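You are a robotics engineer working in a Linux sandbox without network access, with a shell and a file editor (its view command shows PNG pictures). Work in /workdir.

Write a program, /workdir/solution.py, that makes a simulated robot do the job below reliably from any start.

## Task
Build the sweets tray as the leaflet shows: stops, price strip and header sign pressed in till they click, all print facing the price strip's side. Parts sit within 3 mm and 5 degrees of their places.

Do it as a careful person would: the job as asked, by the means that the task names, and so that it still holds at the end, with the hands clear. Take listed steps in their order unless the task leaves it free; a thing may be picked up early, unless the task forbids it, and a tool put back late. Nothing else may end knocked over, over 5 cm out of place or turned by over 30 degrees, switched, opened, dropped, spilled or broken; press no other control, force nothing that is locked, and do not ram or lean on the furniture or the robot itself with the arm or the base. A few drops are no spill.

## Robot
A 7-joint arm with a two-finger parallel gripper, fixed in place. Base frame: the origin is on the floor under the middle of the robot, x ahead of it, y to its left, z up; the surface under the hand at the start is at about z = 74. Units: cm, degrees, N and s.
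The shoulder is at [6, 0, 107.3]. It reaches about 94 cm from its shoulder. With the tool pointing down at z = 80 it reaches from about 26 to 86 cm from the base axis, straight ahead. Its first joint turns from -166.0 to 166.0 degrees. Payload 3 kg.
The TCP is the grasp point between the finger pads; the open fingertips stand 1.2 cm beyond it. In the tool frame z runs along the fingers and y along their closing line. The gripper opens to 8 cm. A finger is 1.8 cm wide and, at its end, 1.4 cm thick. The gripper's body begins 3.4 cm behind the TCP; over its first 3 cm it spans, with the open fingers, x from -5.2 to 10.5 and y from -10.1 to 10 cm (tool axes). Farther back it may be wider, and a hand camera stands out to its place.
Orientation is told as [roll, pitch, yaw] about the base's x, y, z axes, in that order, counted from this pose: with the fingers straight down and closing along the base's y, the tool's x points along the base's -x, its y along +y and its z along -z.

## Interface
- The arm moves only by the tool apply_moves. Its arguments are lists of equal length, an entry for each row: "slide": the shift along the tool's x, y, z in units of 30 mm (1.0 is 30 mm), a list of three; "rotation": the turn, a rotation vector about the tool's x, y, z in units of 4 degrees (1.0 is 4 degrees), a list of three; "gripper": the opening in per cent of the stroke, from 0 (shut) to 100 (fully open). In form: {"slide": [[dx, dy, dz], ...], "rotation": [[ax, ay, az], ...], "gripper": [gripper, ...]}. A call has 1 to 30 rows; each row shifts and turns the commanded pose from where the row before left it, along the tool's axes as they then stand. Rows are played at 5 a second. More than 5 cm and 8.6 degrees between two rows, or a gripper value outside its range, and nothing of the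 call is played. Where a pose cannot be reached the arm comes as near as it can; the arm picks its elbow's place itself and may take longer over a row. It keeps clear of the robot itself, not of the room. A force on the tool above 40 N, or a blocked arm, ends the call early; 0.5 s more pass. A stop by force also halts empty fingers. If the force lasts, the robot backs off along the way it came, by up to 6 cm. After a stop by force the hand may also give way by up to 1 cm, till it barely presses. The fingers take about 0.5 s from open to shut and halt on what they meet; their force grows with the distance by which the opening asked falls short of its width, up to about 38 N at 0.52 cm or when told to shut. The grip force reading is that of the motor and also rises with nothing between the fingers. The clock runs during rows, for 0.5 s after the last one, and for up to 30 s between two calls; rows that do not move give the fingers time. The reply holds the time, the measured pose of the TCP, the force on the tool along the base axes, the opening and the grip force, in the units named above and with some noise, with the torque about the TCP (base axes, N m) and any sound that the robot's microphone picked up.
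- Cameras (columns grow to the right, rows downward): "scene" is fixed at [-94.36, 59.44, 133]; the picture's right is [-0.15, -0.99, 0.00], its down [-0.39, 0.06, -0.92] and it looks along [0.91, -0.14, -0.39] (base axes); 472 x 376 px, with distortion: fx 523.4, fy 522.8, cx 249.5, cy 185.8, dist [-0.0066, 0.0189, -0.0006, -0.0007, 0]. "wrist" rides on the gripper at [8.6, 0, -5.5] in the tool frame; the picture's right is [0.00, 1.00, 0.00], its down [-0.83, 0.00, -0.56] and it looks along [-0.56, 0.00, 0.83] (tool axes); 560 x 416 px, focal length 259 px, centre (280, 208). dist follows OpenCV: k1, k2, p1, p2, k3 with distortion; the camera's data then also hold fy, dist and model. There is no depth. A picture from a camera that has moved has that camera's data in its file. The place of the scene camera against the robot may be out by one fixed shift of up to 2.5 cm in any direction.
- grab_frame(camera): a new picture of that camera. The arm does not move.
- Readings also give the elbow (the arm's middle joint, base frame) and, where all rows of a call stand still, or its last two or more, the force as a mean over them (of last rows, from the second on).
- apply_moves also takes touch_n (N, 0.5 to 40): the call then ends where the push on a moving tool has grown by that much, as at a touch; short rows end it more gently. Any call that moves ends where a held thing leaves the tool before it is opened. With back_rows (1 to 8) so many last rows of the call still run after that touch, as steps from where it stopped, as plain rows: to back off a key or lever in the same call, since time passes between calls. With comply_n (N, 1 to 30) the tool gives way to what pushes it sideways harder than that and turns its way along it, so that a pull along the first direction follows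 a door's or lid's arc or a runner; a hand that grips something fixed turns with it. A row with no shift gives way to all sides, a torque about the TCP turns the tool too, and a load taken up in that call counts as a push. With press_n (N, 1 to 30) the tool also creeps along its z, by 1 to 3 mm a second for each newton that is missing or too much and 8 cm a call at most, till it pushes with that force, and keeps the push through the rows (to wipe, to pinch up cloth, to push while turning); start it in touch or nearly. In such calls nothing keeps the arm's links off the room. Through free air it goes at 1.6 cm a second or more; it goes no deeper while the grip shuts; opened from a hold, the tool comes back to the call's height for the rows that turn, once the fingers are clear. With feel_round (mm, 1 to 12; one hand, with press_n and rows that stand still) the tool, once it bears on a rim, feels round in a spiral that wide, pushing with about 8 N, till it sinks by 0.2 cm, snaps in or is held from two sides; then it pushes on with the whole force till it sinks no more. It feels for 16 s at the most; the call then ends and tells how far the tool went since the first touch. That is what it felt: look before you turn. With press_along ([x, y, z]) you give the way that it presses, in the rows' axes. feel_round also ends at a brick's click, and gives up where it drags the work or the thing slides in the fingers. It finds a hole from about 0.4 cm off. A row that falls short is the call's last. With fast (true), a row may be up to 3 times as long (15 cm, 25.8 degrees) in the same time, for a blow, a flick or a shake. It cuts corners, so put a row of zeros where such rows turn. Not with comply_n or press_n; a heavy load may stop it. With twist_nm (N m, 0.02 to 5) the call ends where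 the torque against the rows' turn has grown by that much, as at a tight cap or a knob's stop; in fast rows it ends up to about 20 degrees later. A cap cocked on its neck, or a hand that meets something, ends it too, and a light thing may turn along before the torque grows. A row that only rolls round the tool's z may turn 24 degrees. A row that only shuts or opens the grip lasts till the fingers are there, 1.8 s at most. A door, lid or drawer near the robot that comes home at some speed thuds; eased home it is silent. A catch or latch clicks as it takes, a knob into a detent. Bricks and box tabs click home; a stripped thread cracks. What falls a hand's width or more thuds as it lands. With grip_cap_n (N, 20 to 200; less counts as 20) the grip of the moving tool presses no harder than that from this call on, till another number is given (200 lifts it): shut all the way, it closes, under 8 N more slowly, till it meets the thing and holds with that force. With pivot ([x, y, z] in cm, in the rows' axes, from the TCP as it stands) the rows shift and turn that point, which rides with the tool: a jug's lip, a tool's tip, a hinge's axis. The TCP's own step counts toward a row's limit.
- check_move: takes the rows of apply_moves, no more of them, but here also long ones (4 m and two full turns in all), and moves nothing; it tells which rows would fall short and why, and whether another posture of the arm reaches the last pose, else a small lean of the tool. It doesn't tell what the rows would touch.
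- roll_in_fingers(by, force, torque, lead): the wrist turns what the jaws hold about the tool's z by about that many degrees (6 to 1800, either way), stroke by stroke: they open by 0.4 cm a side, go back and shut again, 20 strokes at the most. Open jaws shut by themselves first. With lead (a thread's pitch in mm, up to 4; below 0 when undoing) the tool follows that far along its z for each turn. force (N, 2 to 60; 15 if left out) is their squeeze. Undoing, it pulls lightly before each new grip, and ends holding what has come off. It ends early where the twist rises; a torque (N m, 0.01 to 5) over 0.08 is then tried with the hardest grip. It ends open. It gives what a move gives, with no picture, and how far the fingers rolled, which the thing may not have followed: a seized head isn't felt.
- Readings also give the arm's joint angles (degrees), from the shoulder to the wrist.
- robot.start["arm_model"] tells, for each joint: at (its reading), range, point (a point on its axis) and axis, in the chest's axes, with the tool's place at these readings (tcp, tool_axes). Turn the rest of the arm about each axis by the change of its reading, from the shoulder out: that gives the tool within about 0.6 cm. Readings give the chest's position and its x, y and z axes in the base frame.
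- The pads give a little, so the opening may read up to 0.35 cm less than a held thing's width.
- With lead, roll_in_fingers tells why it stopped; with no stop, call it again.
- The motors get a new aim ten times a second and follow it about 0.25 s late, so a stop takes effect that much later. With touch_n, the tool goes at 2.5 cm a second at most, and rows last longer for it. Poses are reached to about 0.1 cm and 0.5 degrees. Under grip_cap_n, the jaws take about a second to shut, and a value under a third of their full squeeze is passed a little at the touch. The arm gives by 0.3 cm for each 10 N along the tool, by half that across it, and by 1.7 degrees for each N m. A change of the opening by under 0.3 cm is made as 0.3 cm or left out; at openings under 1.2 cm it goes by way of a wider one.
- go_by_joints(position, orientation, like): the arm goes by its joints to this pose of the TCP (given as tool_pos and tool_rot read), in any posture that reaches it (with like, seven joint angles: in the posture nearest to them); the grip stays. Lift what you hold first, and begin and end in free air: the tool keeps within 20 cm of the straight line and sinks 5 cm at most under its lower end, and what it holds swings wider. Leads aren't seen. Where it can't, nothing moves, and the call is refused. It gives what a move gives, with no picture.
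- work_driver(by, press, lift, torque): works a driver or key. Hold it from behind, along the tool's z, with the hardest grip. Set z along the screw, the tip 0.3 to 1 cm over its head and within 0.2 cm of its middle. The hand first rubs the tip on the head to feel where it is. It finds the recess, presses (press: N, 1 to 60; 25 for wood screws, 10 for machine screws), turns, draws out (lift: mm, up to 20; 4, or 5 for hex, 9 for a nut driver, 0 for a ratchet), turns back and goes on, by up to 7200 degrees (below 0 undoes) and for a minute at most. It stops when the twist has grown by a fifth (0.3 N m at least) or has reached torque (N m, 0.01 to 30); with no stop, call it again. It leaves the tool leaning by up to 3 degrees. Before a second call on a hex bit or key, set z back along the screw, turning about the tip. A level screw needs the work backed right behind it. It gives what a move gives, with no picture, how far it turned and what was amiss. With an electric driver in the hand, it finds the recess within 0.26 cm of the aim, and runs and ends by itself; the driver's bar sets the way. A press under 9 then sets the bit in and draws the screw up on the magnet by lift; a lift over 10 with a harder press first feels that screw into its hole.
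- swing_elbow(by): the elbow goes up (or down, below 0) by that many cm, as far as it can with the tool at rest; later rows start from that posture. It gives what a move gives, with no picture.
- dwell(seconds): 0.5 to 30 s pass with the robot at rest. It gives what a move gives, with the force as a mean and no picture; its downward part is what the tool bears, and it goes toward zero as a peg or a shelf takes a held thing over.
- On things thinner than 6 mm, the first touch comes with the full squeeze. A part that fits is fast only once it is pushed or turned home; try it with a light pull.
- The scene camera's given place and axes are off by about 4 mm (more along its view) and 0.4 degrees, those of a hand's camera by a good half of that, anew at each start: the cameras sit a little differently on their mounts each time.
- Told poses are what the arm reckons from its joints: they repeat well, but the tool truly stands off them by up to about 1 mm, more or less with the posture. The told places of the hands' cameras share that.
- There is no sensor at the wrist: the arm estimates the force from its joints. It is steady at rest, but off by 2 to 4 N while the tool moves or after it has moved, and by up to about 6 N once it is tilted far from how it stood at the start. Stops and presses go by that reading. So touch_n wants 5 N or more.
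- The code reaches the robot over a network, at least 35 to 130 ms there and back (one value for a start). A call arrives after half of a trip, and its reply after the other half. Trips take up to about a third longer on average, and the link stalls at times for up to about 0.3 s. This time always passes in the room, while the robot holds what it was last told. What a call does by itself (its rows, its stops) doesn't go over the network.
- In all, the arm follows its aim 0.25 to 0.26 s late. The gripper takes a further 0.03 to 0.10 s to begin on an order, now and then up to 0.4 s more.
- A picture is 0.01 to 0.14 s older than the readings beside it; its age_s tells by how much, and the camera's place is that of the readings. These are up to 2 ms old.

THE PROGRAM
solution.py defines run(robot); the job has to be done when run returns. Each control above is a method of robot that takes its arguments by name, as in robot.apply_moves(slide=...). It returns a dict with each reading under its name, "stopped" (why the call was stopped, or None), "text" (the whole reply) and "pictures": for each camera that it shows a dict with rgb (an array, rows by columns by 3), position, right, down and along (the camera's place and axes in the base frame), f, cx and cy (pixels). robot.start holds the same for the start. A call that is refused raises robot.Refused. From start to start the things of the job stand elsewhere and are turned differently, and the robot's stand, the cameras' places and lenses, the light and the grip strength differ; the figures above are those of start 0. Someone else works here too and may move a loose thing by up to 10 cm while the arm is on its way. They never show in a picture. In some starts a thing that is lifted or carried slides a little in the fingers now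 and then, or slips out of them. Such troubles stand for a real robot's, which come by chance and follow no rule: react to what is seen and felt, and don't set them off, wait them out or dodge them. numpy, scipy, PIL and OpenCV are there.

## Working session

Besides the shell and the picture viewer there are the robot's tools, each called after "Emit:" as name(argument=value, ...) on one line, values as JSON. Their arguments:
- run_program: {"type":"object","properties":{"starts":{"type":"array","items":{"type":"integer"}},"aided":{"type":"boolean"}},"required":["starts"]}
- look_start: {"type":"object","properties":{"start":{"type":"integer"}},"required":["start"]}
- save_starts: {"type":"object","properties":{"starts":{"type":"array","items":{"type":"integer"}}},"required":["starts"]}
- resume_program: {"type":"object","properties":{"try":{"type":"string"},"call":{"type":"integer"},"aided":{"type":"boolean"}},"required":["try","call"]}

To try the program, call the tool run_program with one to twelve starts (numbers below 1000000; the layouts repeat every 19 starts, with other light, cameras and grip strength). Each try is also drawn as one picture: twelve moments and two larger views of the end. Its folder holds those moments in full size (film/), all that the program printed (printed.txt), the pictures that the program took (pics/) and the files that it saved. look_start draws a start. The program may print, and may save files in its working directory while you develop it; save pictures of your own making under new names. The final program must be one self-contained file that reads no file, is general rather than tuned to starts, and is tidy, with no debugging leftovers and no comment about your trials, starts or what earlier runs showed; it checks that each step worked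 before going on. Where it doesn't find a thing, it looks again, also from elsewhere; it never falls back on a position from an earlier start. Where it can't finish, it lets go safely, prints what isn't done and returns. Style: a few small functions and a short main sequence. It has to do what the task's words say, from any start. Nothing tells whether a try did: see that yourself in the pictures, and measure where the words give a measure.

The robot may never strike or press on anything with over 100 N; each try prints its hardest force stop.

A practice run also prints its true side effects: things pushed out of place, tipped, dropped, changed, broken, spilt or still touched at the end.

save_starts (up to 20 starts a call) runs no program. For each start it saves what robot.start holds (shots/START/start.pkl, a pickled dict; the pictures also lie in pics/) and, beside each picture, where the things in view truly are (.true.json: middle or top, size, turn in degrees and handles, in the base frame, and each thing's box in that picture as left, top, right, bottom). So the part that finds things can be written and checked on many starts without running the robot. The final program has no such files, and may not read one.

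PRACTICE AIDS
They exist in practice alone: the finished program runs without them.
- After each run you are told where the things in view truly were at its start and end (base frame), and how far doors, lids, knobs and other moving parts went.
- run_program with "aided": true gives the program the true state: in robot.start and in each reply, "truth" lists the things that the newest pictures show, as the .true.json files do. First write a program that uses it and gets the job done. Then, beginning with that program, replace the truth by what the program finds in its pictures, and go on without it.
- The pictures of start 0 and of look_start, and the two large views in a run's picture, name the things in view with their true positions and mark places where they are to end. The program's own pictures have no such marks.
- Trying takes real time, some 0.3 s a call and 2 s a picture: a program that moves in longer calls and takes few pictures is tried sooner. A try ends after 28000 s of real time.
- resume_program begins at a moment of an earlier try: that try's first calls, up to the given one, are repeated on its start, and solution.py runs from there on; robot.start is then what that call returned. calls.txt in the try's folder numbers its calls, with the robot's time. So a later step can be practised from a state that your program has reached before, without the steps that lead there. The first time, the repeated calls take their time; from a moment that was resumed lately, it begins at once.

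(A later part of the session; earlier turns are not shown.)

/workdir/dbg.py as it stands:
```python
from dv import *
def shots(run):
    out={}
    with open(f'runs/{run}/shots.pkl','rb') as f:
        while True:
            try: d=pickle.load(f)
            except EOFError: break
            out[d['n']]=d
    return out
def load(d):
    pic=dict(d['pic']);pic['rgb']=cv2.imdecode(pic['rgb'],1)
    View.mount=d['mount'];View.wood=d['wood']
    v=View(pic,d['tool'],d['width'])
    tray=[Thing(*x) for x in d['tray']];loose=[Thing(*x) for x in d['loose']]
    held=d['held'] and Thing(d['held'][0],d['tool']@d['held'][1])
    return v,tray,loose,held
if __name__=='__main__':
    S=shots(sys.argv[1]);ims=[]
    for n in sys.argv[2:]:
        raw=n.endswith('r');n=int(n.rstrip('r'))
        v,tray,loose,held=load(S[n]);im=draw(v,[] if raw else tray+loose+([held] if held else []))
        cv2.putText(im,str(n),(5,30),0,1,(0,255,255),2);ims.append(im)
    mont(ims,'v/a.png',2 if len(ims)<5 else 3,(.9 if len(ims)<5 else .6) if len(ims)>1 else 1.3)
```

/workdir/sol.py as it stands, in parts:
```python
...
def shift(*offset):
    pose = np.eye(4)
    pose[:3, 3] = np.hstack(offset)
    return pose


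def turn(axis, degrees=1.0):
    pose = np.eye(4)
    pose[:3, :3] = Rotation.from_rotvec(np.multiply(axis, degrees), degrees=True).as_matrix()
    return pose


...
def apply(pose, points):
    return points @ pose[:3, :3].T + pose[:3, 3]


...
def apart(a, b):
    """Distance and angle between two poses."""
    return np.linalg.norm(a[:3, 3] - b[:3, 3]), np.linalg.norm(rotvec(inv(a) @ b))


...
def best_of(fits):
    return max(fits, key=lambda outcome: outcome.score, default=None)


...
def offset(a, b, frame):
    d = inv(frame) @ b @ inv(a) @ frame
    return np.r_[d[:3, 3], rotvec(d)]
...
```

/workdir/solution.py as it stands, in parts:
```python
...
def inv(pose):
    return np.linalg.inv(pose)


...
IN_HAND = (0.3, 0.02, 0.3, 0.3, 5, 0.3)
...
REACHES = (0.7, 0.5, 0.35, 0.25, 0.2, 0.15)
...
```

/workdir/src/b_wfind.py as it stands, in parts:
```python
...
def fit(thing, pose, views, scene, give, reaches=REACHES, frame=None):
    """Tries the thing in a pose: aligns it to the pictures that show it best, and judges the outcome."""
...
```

View /workdir/v/a.png

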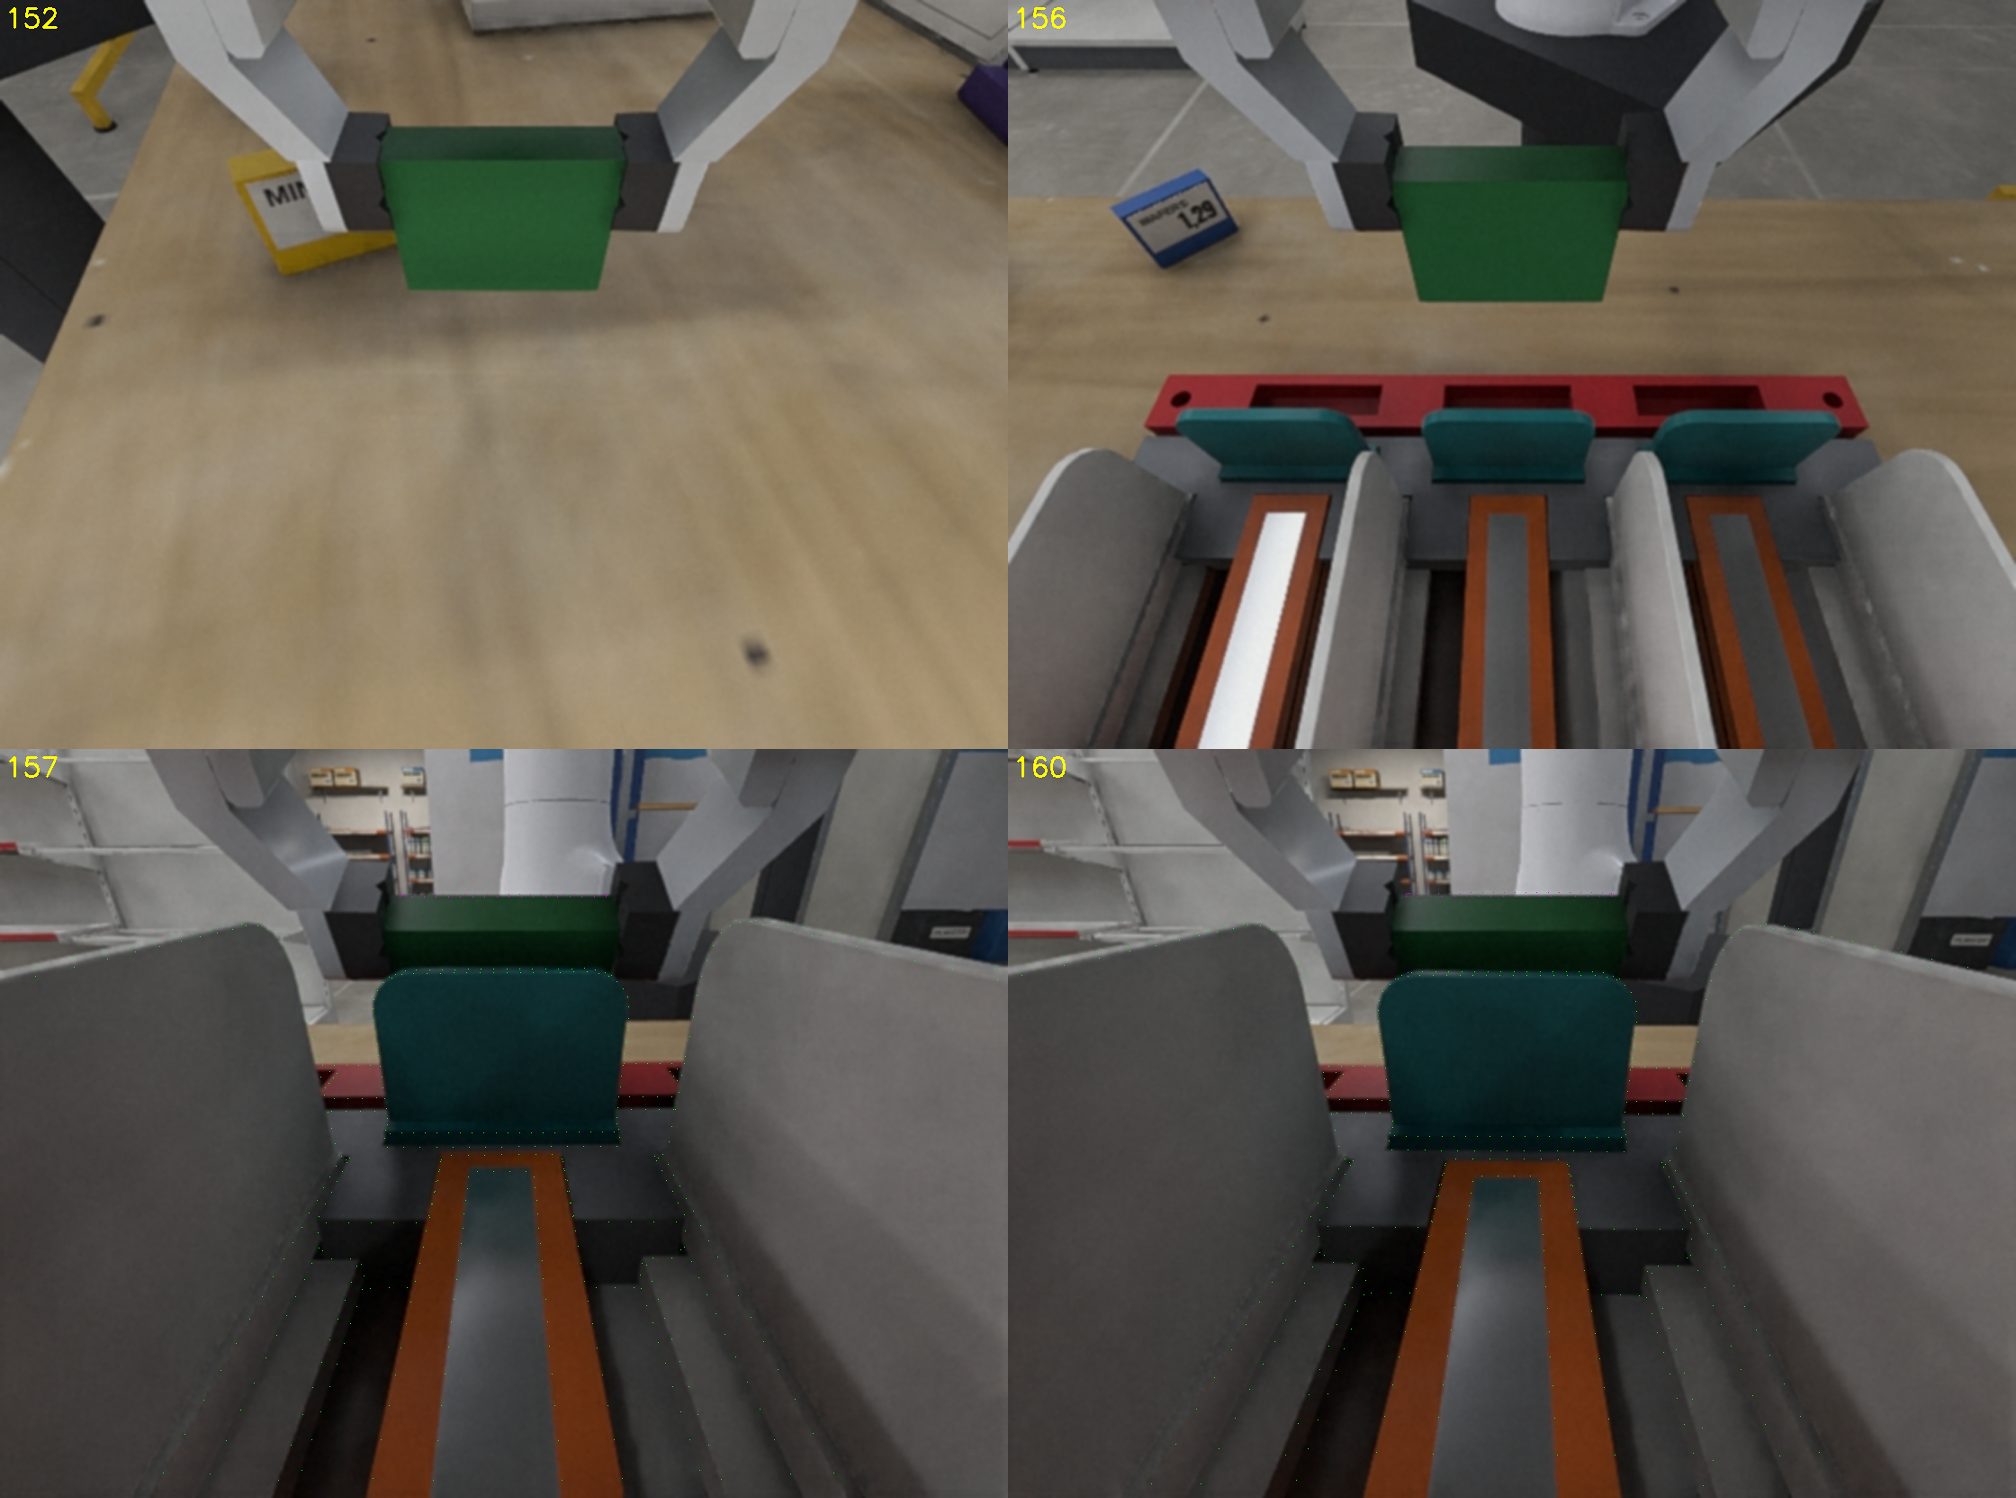

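```bash
cd /workdir && export OMP_NUM_THREADS=1 OPENBLAS_NUM_THREADS=1; cat > t3.py <<'E'
from dbg import *
def cases(runs):
    for run in runs:
        S=shots(run);anchor=None
        for n in sorted(S):
            d=S[n]
            if not d['held']: anchor=None;continue
            first=anchor is None
            if first: anchor=d['held'][1];k=0
            k+=1
            if k>2: continue
            v,tray,loose,held=load(d)
            if len(tray)>13 and run<'012': pass
            yield run,n,k,v,tray+loose,held,d['tool'],anchor,d
if __name__=='__main__':
    R={}
    for run,n,k,v,scene,held,tool,anchor,d in cases(['011_start2','011_start7','011_start8','011_start9','011_start12']):
        f=fit(held,tool@anchor,[v],scene,IN_HAND,REACHES[2:],tool)
        g=[fit(held,shift(0,0,dz)@tool@anchor,[v],scene,IN_HAND,REACHES[2:],tool) for dz in (.3,.5,.9)]
        o=offset(tool@anchor,f.pose,tool)[[0,1,2,4]]
        R.setdefault((held.kind,round(d['width']),k),[]).append(np.r_[f.score,f.paint,f.edges,o,[x.edges for x in g],[x.score for x in g],[(x.pose-f.pose)[2,3] for x in g]])
    for k,a in sorted(R.items()):
        a=np.array(a);print(k,len(a));print('  med',np.median(a,0));print('  min',a.min(0));print('  max',a.max(0))
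E
time python t3.py
```

```text
('divider', 0, 1) 24
  med [ 2.2   0.73  0.78  0.02  0.03 -0.01  0.03  0.77  0.69  0.45  2.13  2.04  1.72  0.22  0.38  0.76]
  min [ 1.72  0.53  0.6  -0.05 -0.08 -0.03 -0.65  0.61  0.42  0.19  1.81  1.71  1.49  0.16  0.33  0.65]
  max [2.83 0.97 0.9  0.09 0.08 0.01 0.48 0.89 0.82 0.62 2.79 2.6  2.45 0.25 0.43 0.81]
('divider', 0, 2) 24
  med [ 1.95  0.67  0.81  0.03  0.03 -0.02  0.09  0.73  0.64  0.5   1.91  1.78  1.61  0.22  0.38  0.73]
  min [ 1.76  0.45  0.58 -0.07 -0.07 -0.07 -0.52  0.54  0.42  0.38  1.62  1.44  1.47  0.2   0.33  0.64]
  max [2.5  0.88 0.93 0.1  0.09 0.01 0.54 0.88 0.81 0.63 2.21 2.18 2.11 0.28 0.43 0.82]
('header', 0, 1) 1
  med [ 2.62  0.81  0.81  0.02 -0.04 -0.01  0.07  0.47  0.52  0.72  2.21  2.24  2.41  0.3   0.5   0.84]
  min [ 2.62  0.81  0.81  0.02 -0.04 -0.01  0.07  0.47  0.52  0.72  2.21  2.24  2.41  0.3   0.5   0.84]
  max [ 2.62  0.81  0.81  0.02 -0.04 -0.01  0.07  0.47  0.52  0.72  2.21  2.24  2.41  0.3   0.5   0.84]
('header', 0, 2) 1
  med [ 2.37  0.75  0.62  0.03 -0.03 -0.02  0.36  0.56  0.44  0.66  2.26  2.14  2.33  0.24  0.43  0.76]
  min [ 2.37  0.75  0.62  0.03 -0.03 -0.02  0.36  0.56  0.44  0.66  2.26  2.14  2.33  0.24  0.43  0.76]
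  max [ 2.37  0.75  0.62  0.03 -0.03 -0.02  0.36  0.56  0.44  0.66  2.26  2.14  2.33  0.24  0.43  0.76]
('narrow rail', 2, 1) 6
  med [ 2.86  0.93  0.96  0.   -0.    0.02 -0.31  0.86  0.43  0.41  2.74  2.33  2.25  0.02  0.43  0.87]
  min [ 2.82  0.91  0.91 -0.08 -0.04  0.01 -0.51  0.4   0.38  0.38  2.28  2.25  2.21 -0.07 -0.06  0.41]
  max [ 2.91  0.95  0.98  0.07  0.07  0.08 -0.26  0.95  0.5   0.47  2.88  2.37  2.3   0.16  0.67  0.96]
('narrow rail', 2, 2) 6
  med [ 2.41  0.94  0.96 -0.02  0.    0.03 -0.31  0.89  0.43  0.39  2.32  1.87  1.88  0.02  0.57  0.67]
  min [ 2.34  0.93  0.9  -0.03 -0.03 -0.02 -0.48  0.4   0.4   0.32  1.83  1.83  1.76 -0.07 -0.06  0.34]
  max [ 2.9   0.95  0.97  0.07  0.07  0.05 -0.18  0.97  0.49  0.5   2.89  2.36  2.26  0.03  0.62  0.87]
('pusher', 1, 1) 13
  med [ 2.81  0.92  0.89  0.01 -0.01 -0.01 -0.    0.88  0.59  0.52  2.79  1.71  1.62  0.06  0.52  0.73]
  min [ 2.76  0.9   0.85 -0.06 -0.05 -0.04 -0.32  0.62  0.56  0.33  1.72  1.68  1.3   0.05  0.47  0.68]
  max [2.83 0.94 0.91 0.11 0.06 0.02 0.5  0.89 0.65 0.55 2.83 1.77 1.65 0.27 0.54 0.91]
('pusher', 1, 2) 13
  med [ 2.8   0.92  0.88  0.01 -0.01 -0.01 -0.11  0.79  0.63  0.51  2.63  1.76  1.64  0.29  0.52  0.82]
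  min [ 2.77  0.91  0.85 -0.07 -0.05 -0.04 -0.35  0.42  0.62  0.23  1.7   1.72  1.23  0.06  0.46  0.67]
  max [2.83 0.93 0.9  0.1  0.08 0.03 0.37 0.88 0.68 0.63 2.8  1.79 1.74 0.43 0.56 0.9 ]
('pusher', 2, 1) 2
  med [ 2.79  0.83  0.95 -0.07  0.01 -0.05 -0.34  0.94  0.81  0.37  2.75  2.63  1.76  0.06  0.15  0.56]
  min [ 2.78  0.83  0.95 -0.07 -0.07 -0.05 -0.43  0.93  0.79  0.35  2.75  2.61  1.75  0.06  0.14  0.56]
  max [ 2.79  0.83  0.96 -0.06  0.08 -0.05 -0.24  0.94  0.84  0.4   2.76  2.65  1.76  0.07  0.16  0.56]
('pusher', 2, 2) 2
  med [ 2.8   0.84  0.96 -0.02  0.   -0.02 -0.37  0.95  0.67  0.36  2.77  2.31  1.75  0.06  0.16  0.56]
  min [ 2.8   0.83  0.96 -0.03 -0.06 -0.02 -0.4   0.94  0.47  0.33  2.77  1.92  1.75  0.06  0.14  0.52]
  max [ 2.8   0.84  0.97 -0.    0.06 -0.02 -0.35  0.95  0.88  0.39  2.77  2.7   1.76  0.07  0.17  0.59]
('stop', 0, 1) 12
  med [ 2.8   0.91  0.89  0.03 -0.01 -0.01  0.04  0.81  0.56  0.53  2.7   2.42  2.05  0.19  0.35  0.93]
  min [ 2.65  0.78  0.84 -0.02 -0.06 -0.04 -0.1   0.58  0.23  0.29  2.46  1.88  1.83  0.16  0.3   0.89]
  max [2.89 0.96 0.92 0.05 0.04 0.03 0.18 0.88 0.72 0.71 2.77 2.61 2.26 0.23 0.5  0.95]
('stop', 0, 2) 12
  med [ 2.81  0.91  0.88  0.02 -0.01 -0.01  0.02  0.73  0.47  0.36  2.65  2.14  1.94  0.21  0.45  0.9 ]
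  min [ 2.58  0.83  0.69 -0.05 -0.05 -0.06 -0.17  0.41  0.26  0.22  2.29  1.9   1.79  0.17  0.32  0.8 ]
  max [2.86 0.97 0.93 0.06 0.07 0.03 0.16 0.87 0.76 0.63 2.76 2.58 2.26 0.25 0.53 0.96]
('stop', 5, 1) 18
  med [ 2.81  0.92  0.93  0.04  0.01 -0.    0.42  0.94  0.78  0.36  2.8   2.6   2.09  0.19  0.34  0.83]
  min [ 2.57  0.71  0.74 -0.14 -0.05 -0.07 -0.54  0.51  0.32  0.15  2.18  1.94  1.18 -0.    0.03  0.7 ]
  max [2.92 0.98 0.98 0.15 0.05 0.06 3.29 0.98 0.91 0.45 2.89 2.83 2.26 0.33 0.56 1.01]
('strip', 2, 1) 3
  med [ 2.91  0.92  0.99  0.09 -0.02 -0.   -0.08  0.92  0.51  0.27  2.84  2.38  2.11 -0.02 -0.17 -0.21]
  min [ 2.9   0.92  0.98 -0.05 -0.03 -0.01 -0.11  0.9   0.49  0.27  2.79  2.34  2.1  -0.03 -0.17 -0.22]
  max [ 2.91  0.92  0.99  0.1   0.04  0.   -0.01  0.96  0.54  0.39  2.87  2.41  2.19 -0.01 -0.14 -0.2 ]
('strip', 2, 2) 3
  med [ 2.93  0.94  0.99  0.11 -0.04  0.    0.03  0.95  0.46  0.32  2.86  2.34  2.16 -0.01 -0.16 -0.23]
  min [ 2.88  0.89  0.99 -0.02 -0.06 -0.03 -0.01  0.46  0.44  0.24  2.36  2.3   2.04 -0.12 -0.17 -0.23]
  max [ 2.94  0.95  0.99  0.13  0.04  0.01  0.04  0.96  0.53  0.33  2.88  2.4   2.19 -0.01 -0.15 -0.2 ]
('tag', 1, 1) 1
  med [ 2.81  0.89  0.93  0.05 -0.06  0.01 -0.04  0.82  0.33  0.38  2.7   1.91  1.82  0.09  0.53  0.85]
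  min [ 2.81  0.89  0.93  0.05 -0.06  0.01 -0.04  0.82  0.33  0.38  2.7   1.91  1.82  0.09  0.53  0.85]
  max [ 2.81  0.89  0.93  0.05 -0.06  0.01 -0.04  0.82  0.33  0.38  2.7   1.91  1.82  0.09  0.53  0.85]
('tag', 5, 1) 10
  med [2.88 0.96 0.92 0.04 0.02 0.01 0.03 0.36 0.4  0.32 1.97 1.7  1.57 0.21 0.6  0.8 ]
  min [ 1.69  0.74  0.32 -0.06 -0.04 -0.17 -0.19  0.17  0.34  0.21  1.62  1.56  1.5   0.05  0.2   0.68]
  max [2.95 0.99 0.97 0.11 0.05 0.07 0.91 0.94 0.54 0.64 2.93 1.79 1.77 0.5  0.63 0.9 ]
('tag', 5, 2) 10
  med [ 2.66  0.91  0.75  0.02  0.01  0.01 -0.02  0.61  0.59  0.54  2.42  2.28  2.    0.18  0.6   0.81]
  min [ 1.85  0.62  0.23 -0.01 -0.04 -0.03 -0.15  0.28  0.43  0.31  2.1   1.51  1.55  0.05  0.39  0.7 ]
  max [2.93 0.96 0.98 0.1  0.08 0.06 0.08 0.92 0.67 0.7  2.81 2.38 2.36 0.52 0.68 0.92]
('wide rail', 4, 1) 5
  med [ 2.7   0.83  0.97 -0.01  0.04 -0.02 -0.05  0.96  0.39  0.37  2.7   2.15  2.07  0.02  0.51  0.92]
  min [ 2.69  0.74  0.87 -0.02 -0.08 -0.04 -0.09  0.53  0.34  0.3   2.25  2.02  1.52  0.01  0.05  0.78]
  max [ 2.87  0.9   0.99  0.01  0.07 -0.   -0.01  0.99  0.94  0.41  2.82  2.66  2.1   0.1   0.55  0.97]
('wide rail', 4, 2) 5
  med [ 2.69  0.77  0.98 -0.01  0.03 -0.   -0.06  0.96  0.39  0.39  2.27  2.12  2.05  0.02  0.36  0.92]
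  min [ 2.18  0.71  0.89 -0.01 -0.04 -0.01 -0.15  0.53  0.33  0.26  2.18  2.01  1.61  0.01  0.05  0.68]
  max [2.84 0.88 0.98 0.01 0.07 0.01 0.02 0.98 0.93 0.41 2.77 2.16 2.15 0.12 0.47 0.96]
real	0m14.873s
user	0m14.413s
sys	0m0.448s
```

```bash
cd /workdir && export OMP_NUM_THREADS=1 OPENBLAS_NUM_THREADS=1; cat > t4.py <<'E'
from t3 import *
def fit_load(held,tool,anchor,view,scene):
    def attempt(drop,angle,give):
        f=fit(held,shift(0,0,-drop)@tool@turn(Y,angle)@anchor,[view],scene,give,REACHES[2:],tool)
        return f._replace(score=f.score-0.01*apart(f.pose,tool@anchor)[1])
    best=attempt(0,0,IN_HAND)
    if best.edges>.85: return best,0,0
    s=best_of(attempt(d,0,IN_HAND) for d in np.arange(.2,1.7,.2))
    if s.score>best.score+.2: return s,1,s.score-best.score
    if best.score<2.3 or best.edges<.5:
        r=best_of(attempt(d,a,SLIPPED) for d in (0,.4,.8) for a in (-12,-8,-5,-2.5,2.5,5,8,12))
        if r.score>best.score+.45: return r,2,r.score-best.score
        return best,0,r.score-best.score
    return best,0,s.score-best.score
R={}
for run,n,k,v,scene,held,tool,anchor,d in cases(['011_start2','011_start7','011_start8','011_start9','011_start12']):
    f0=fit(held,tool@anchor,[v],scene,IN_HAND,REACHES[2:],tool)
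    for dz,a in ((0,0),(.45,0),(.9,0),(.3,6)):
        f,how,gain=fit_load(held,tool,inv(tool)@shift(0,0,dz)@tool@turn(Y,a)@anchor,v,scene)
        e=apply(f.pose,np.zeros(3))-apply(f0.pose,np.zeros(3))
        R.setdefault((held.kind,round(d['width']),dz),[]).append(np.r_[how,gain,f.score,f.edges,np.hypot(*e[:2]),abs(e[2]),apart(f.pose,f0.pose)[1]])
        if dz==0 and (how or f.edges<.55): print(run,n,held.name,how,R[(held.kind,round(d['width']),dz)][-1])
for k,a in sorted(R.items()):
    a=np.array(a);print(k,len(a),np.bincount(a[:,0].astype(int),minlength=3),'med',np.median(a[:,1:],0),'max',a[:,1:].max(0))
E
time python t4.py
```

```text
011_start2 72 divider 1 [1.   0.2  2.01 0.75 0.08 0.31 0.16]
011_start2 156 green tag 1 [1.   1.24 2.93 0.96 0.04 0.56 0.94]
011_start2 157 green tag 1 [1.   1.05 2.89 0.96 0.03 0.27 0.09]
('divider', 0, 0) 48 [47  1  0] med [0.   2.01 0.8  0.   0.   0.  ] max [0.2  2.82 0.93 0.08 0.31 0.16]
('divider', 0, 0.3) 48 [45  0  3] med [0.1  1.89 0.7  0.32 0.24 4.74] max [0.78 2.79 0.91 0.57 0.45 5.94]
('divider', 0, 0.45) 48 [34 14  0] med [0.13 1.94 0.78 0.07 0.32 0.12] max [0.44 2.7  0.91 0.1  0.39 0.57]
('divider', 0, 0.9) 48 [ 0 48  0] med [0.38 2.05 0.82 0.02 0.07 0.06] max [0.68 2.79 0.93 0.07 0.25 0.23]
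('header', 0, 0) 2 [2 0 0] med [-0.06  2.49  0.72  0.    0.    0.  ] max [-0.03  2.62  0.81  0.    0.    0.  ]
('header', 0, 0.3) 2 [0 0 2] med [0.48 2.55 0.82 0.1  0.08 0.22] max [0.48 2.56 0.83 0.2  0.15 0.25]
('header', 0, 0.45) 2 [0 2 0] med [0.36 2.53 0.73 0.02 0.08 0.06] max [0.42 2.64 0.79 0.03 0.12 0.08]
('header', 0, 0.9) 2 [1 1 0] med [0.15 2.49 0.73 0.06 0.42 0.21] max [0.25 2.65 0.81 0.11 0.76 0.35]
('narrow rail', 2, 0) 12 [12  0  0] med [0.   2.82 0.96 0.   0.   0.  ] max [0.   2.91 0.98 0.   0.   0.  ]
('narrow rail', 2, 0.3) 12 [6 1 5] med [0.45 2.72 0.89 0.06 0.18 0.95] max [0.5  2.82 0.98 0.22 0.64 6.02]
('narrow rail', 2, 0.45) 12 [ 0 12  0] med [0.55 2.83 0.97 0.01 0.01 0.05] max [0.63 2.91 0.98 0.1  0.03 0.37]
('narrow rail', 2, 0.9) 12 [ 0 12  0] med [0.62 2.86 0.97 0.03 0.01 0.11] max [0.75 2.91 0.98 0.09 0.04 0.34]
('pusher', 1, 0) 26 [26  0  0] med [0.   2.8  0.89 0.   0.   0.  ] max [0.   2.83 0.91 0.   0.   0.  ]
('pusher', 1, 0.3) 26 [26  0  0] med [0.05 2.66 0.81 0.26 0.17 3.61] max [0.16 2.76 0.86 0.53 0.41 5.11]
('pusher', 1, 0.45) 26 [ 1 25  0] med [1.06 2.8  0.89 0.01 0.01 0.05] max [1.13 2.83 0.91 0.31 0.37 1.09]
('pusher', 1, 0.9) 26 [ 0 26  0] med [1.19 2.8  0.89 0.02 0.02 0.09] max [1.58 2.83 0.91 0.02 0.02 0.22]
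('pusher', 2, 0) 4 [4 0 0] med [0.   2.79 0.96 0.   0.   0.  ] max [0.   2.8  0.97 0.   0.   0.  ]
('pusher', 2, 0.3) 4 [0 4 0] med [0.58 2.59 0.7  0.21 0.38 4.83] max [0.59 2.6  0.76 0.22 0.77 7.11]
('pusher', 2, 0.45) 4 [3 1 0] med [0.   2.7  0.89 0.04 0.12 0.26] max [0.92 2.79 0.97 0.05 0.15 0.51]
('pusher', 2, 0.9) 4 [0 4 0] med [1.04 2.78 0.95 0.01 0.02 0.02] max [1.06 2.79 0.96 0.01 0.02 0.03]
('stop', 0, 0) 24 [24  0  0] med [0.   2.81 0.89 0.   0.   0.  ] max [0.01 2.88 0.93 0.   0.   0.  ]
('stop', 0, 0.3) 24 [24  0  0] med [0.03 2.59 0.71 0.39 0.24 5.75] max [0.09 2.68 0.76 0.42 0.28 6.05]
('stop', 0, 0.45) 24 [ 4 20  0] med [0.33 2.81 0.89 0.06 0.08 0.16] max [0.81 2.87 0.92 0.17 0.31 0.33]
('stop', 0, 0.9) 24 [ 0 24  0] med [0.77 2.81 0.89 0.04 0.06 0.11] max [1.07 2.87 0.93 0.11 0.23 0.22]
('stop', 5, 0) 18 [18  0  0] med [0.   2.8  0.93 0.   0.   0.  ] max [0.   2.92 0.98 0.   0.   0.  ]
('stop', 5, 0.3) 18 [14  4  0] med [0.1  2.65 0.81 0.13 0.21 2.76] max [0.79 2.79 0.93 0.19 0.32 4.92]
('stop', 5, 0.45) 18 [12  6  0] med [0.01 2.77 0.91 0.03 0.13 0.56] max [0.72 2.93 0.98 0.16 0.36 1.2 ]
('stop', 5, 0.9) 18 [ 0 18  0] med [0.71 2.81 0.95 0.01 0.06 0.18] max [1.74 2.92 0.99 0.04 0.21 1.15]
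('strip', 2, 0) 6 [6 0 0] med [0.   2.91 0.99 0.   0.   0.  ] max [0.   2.94 0.99 0.   0.   0.  ]
('strip', 2, 0.3) 6 [3 3 0] med [0.22 2.79 0.93 0.05 0.23 1.13] max [0.56 2.85 0.96 0.07 0.25 1.34]
('strip', 2, 0.45) 6 [0 6 0] med [0.59 2.91 0.99 0.   0.   0.04] max [0.66 2.94 0.99 0.   0.   0.04]
('strip', 2, 0.9) 6 [0 6 0] med [0.83 2.91 0.98 0.   0.   0.08] max [0.88 2.93 0.99 0.   0.   0.08]
('tag', 1, 0) 1 [1 0 0] med [0.   2.81 0.93 0.   0.   0.  ] max [0.   2.81 0.93 0.   0.   0.  ]
('tag', 1, 0.3) 1 [1 0 0] med [-0.03  2.57  0.69  0.32  0.22  5.55] max [-0.03  2.57  0.69  0.32  0.22  5.55]
('tag', 1, 0.45) 1 [0 1 0] med [0.94 2.8  0.93 0.02 0.01 0.05] max [0.94 2.8  0.93 0.02 0.01 0.05]
('tag', 1, 0.9) 1 [0 1 0] med [1.   2.82 0.92 0.03 0.03 0.08] max [1.   2.82 0.92 0.03 0.03 0.08]
('tag', 5, 0) 20 [18  2  0] med [0.   2.85 0.92 0.   0.   0.  ] max [1.24 2.95 0.98 0.04 0.56 0.94]
('tag', 5, 0.3) 20 [ 0 20  0] med [0.46 2.69 0.78 0.08 0.05 3.56] max [0.92 2.78 0.86 0.26 0.67 5.37]
('tag', 5, 0.45) 20 [ 0 20  0] med [1.03 2.86 0.92 0.03 0.03 0.05] max [1.26 2.95 0.98 0.05 0.55 0.99]
('tag', 5, 0.9) 20 [ 0 20  0] med [1.02 2.85 0.92 0.02 0.02 0.09] max [1.43 2.95 0.98 0.1  0.54 1.03]
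('wide rail', 4, 0) 10 [10  0  0] med [0.   2.7  0.97 0.   0.   0.  ] max [0.   2.87 0.99 0.   0.   0.  ]
('wide rail', 4, 0.3) 10 [2 3 5] med [0.52 2.62 0.96 0.01 0.   0.28] max [0.85 2.78 0.99 0.26 0.24 5.48]
('wide rail', 4, 0.45) 10 [2 8 0] med [0.58 2.7  0.97 0.   0.01 0.02] max [0.75 2.87 0.99 0.01 0.04 0.19]
('wide rail', 4, 0.9) 10 [ 0 10  0] med [0.68 2.7  0.97 0.   0.   0.01] max [1.19 2.87 0.99 0.01 0.01 0.03]
real	2m4.579s
user	2m4.028s
sys	0m0.516s
```

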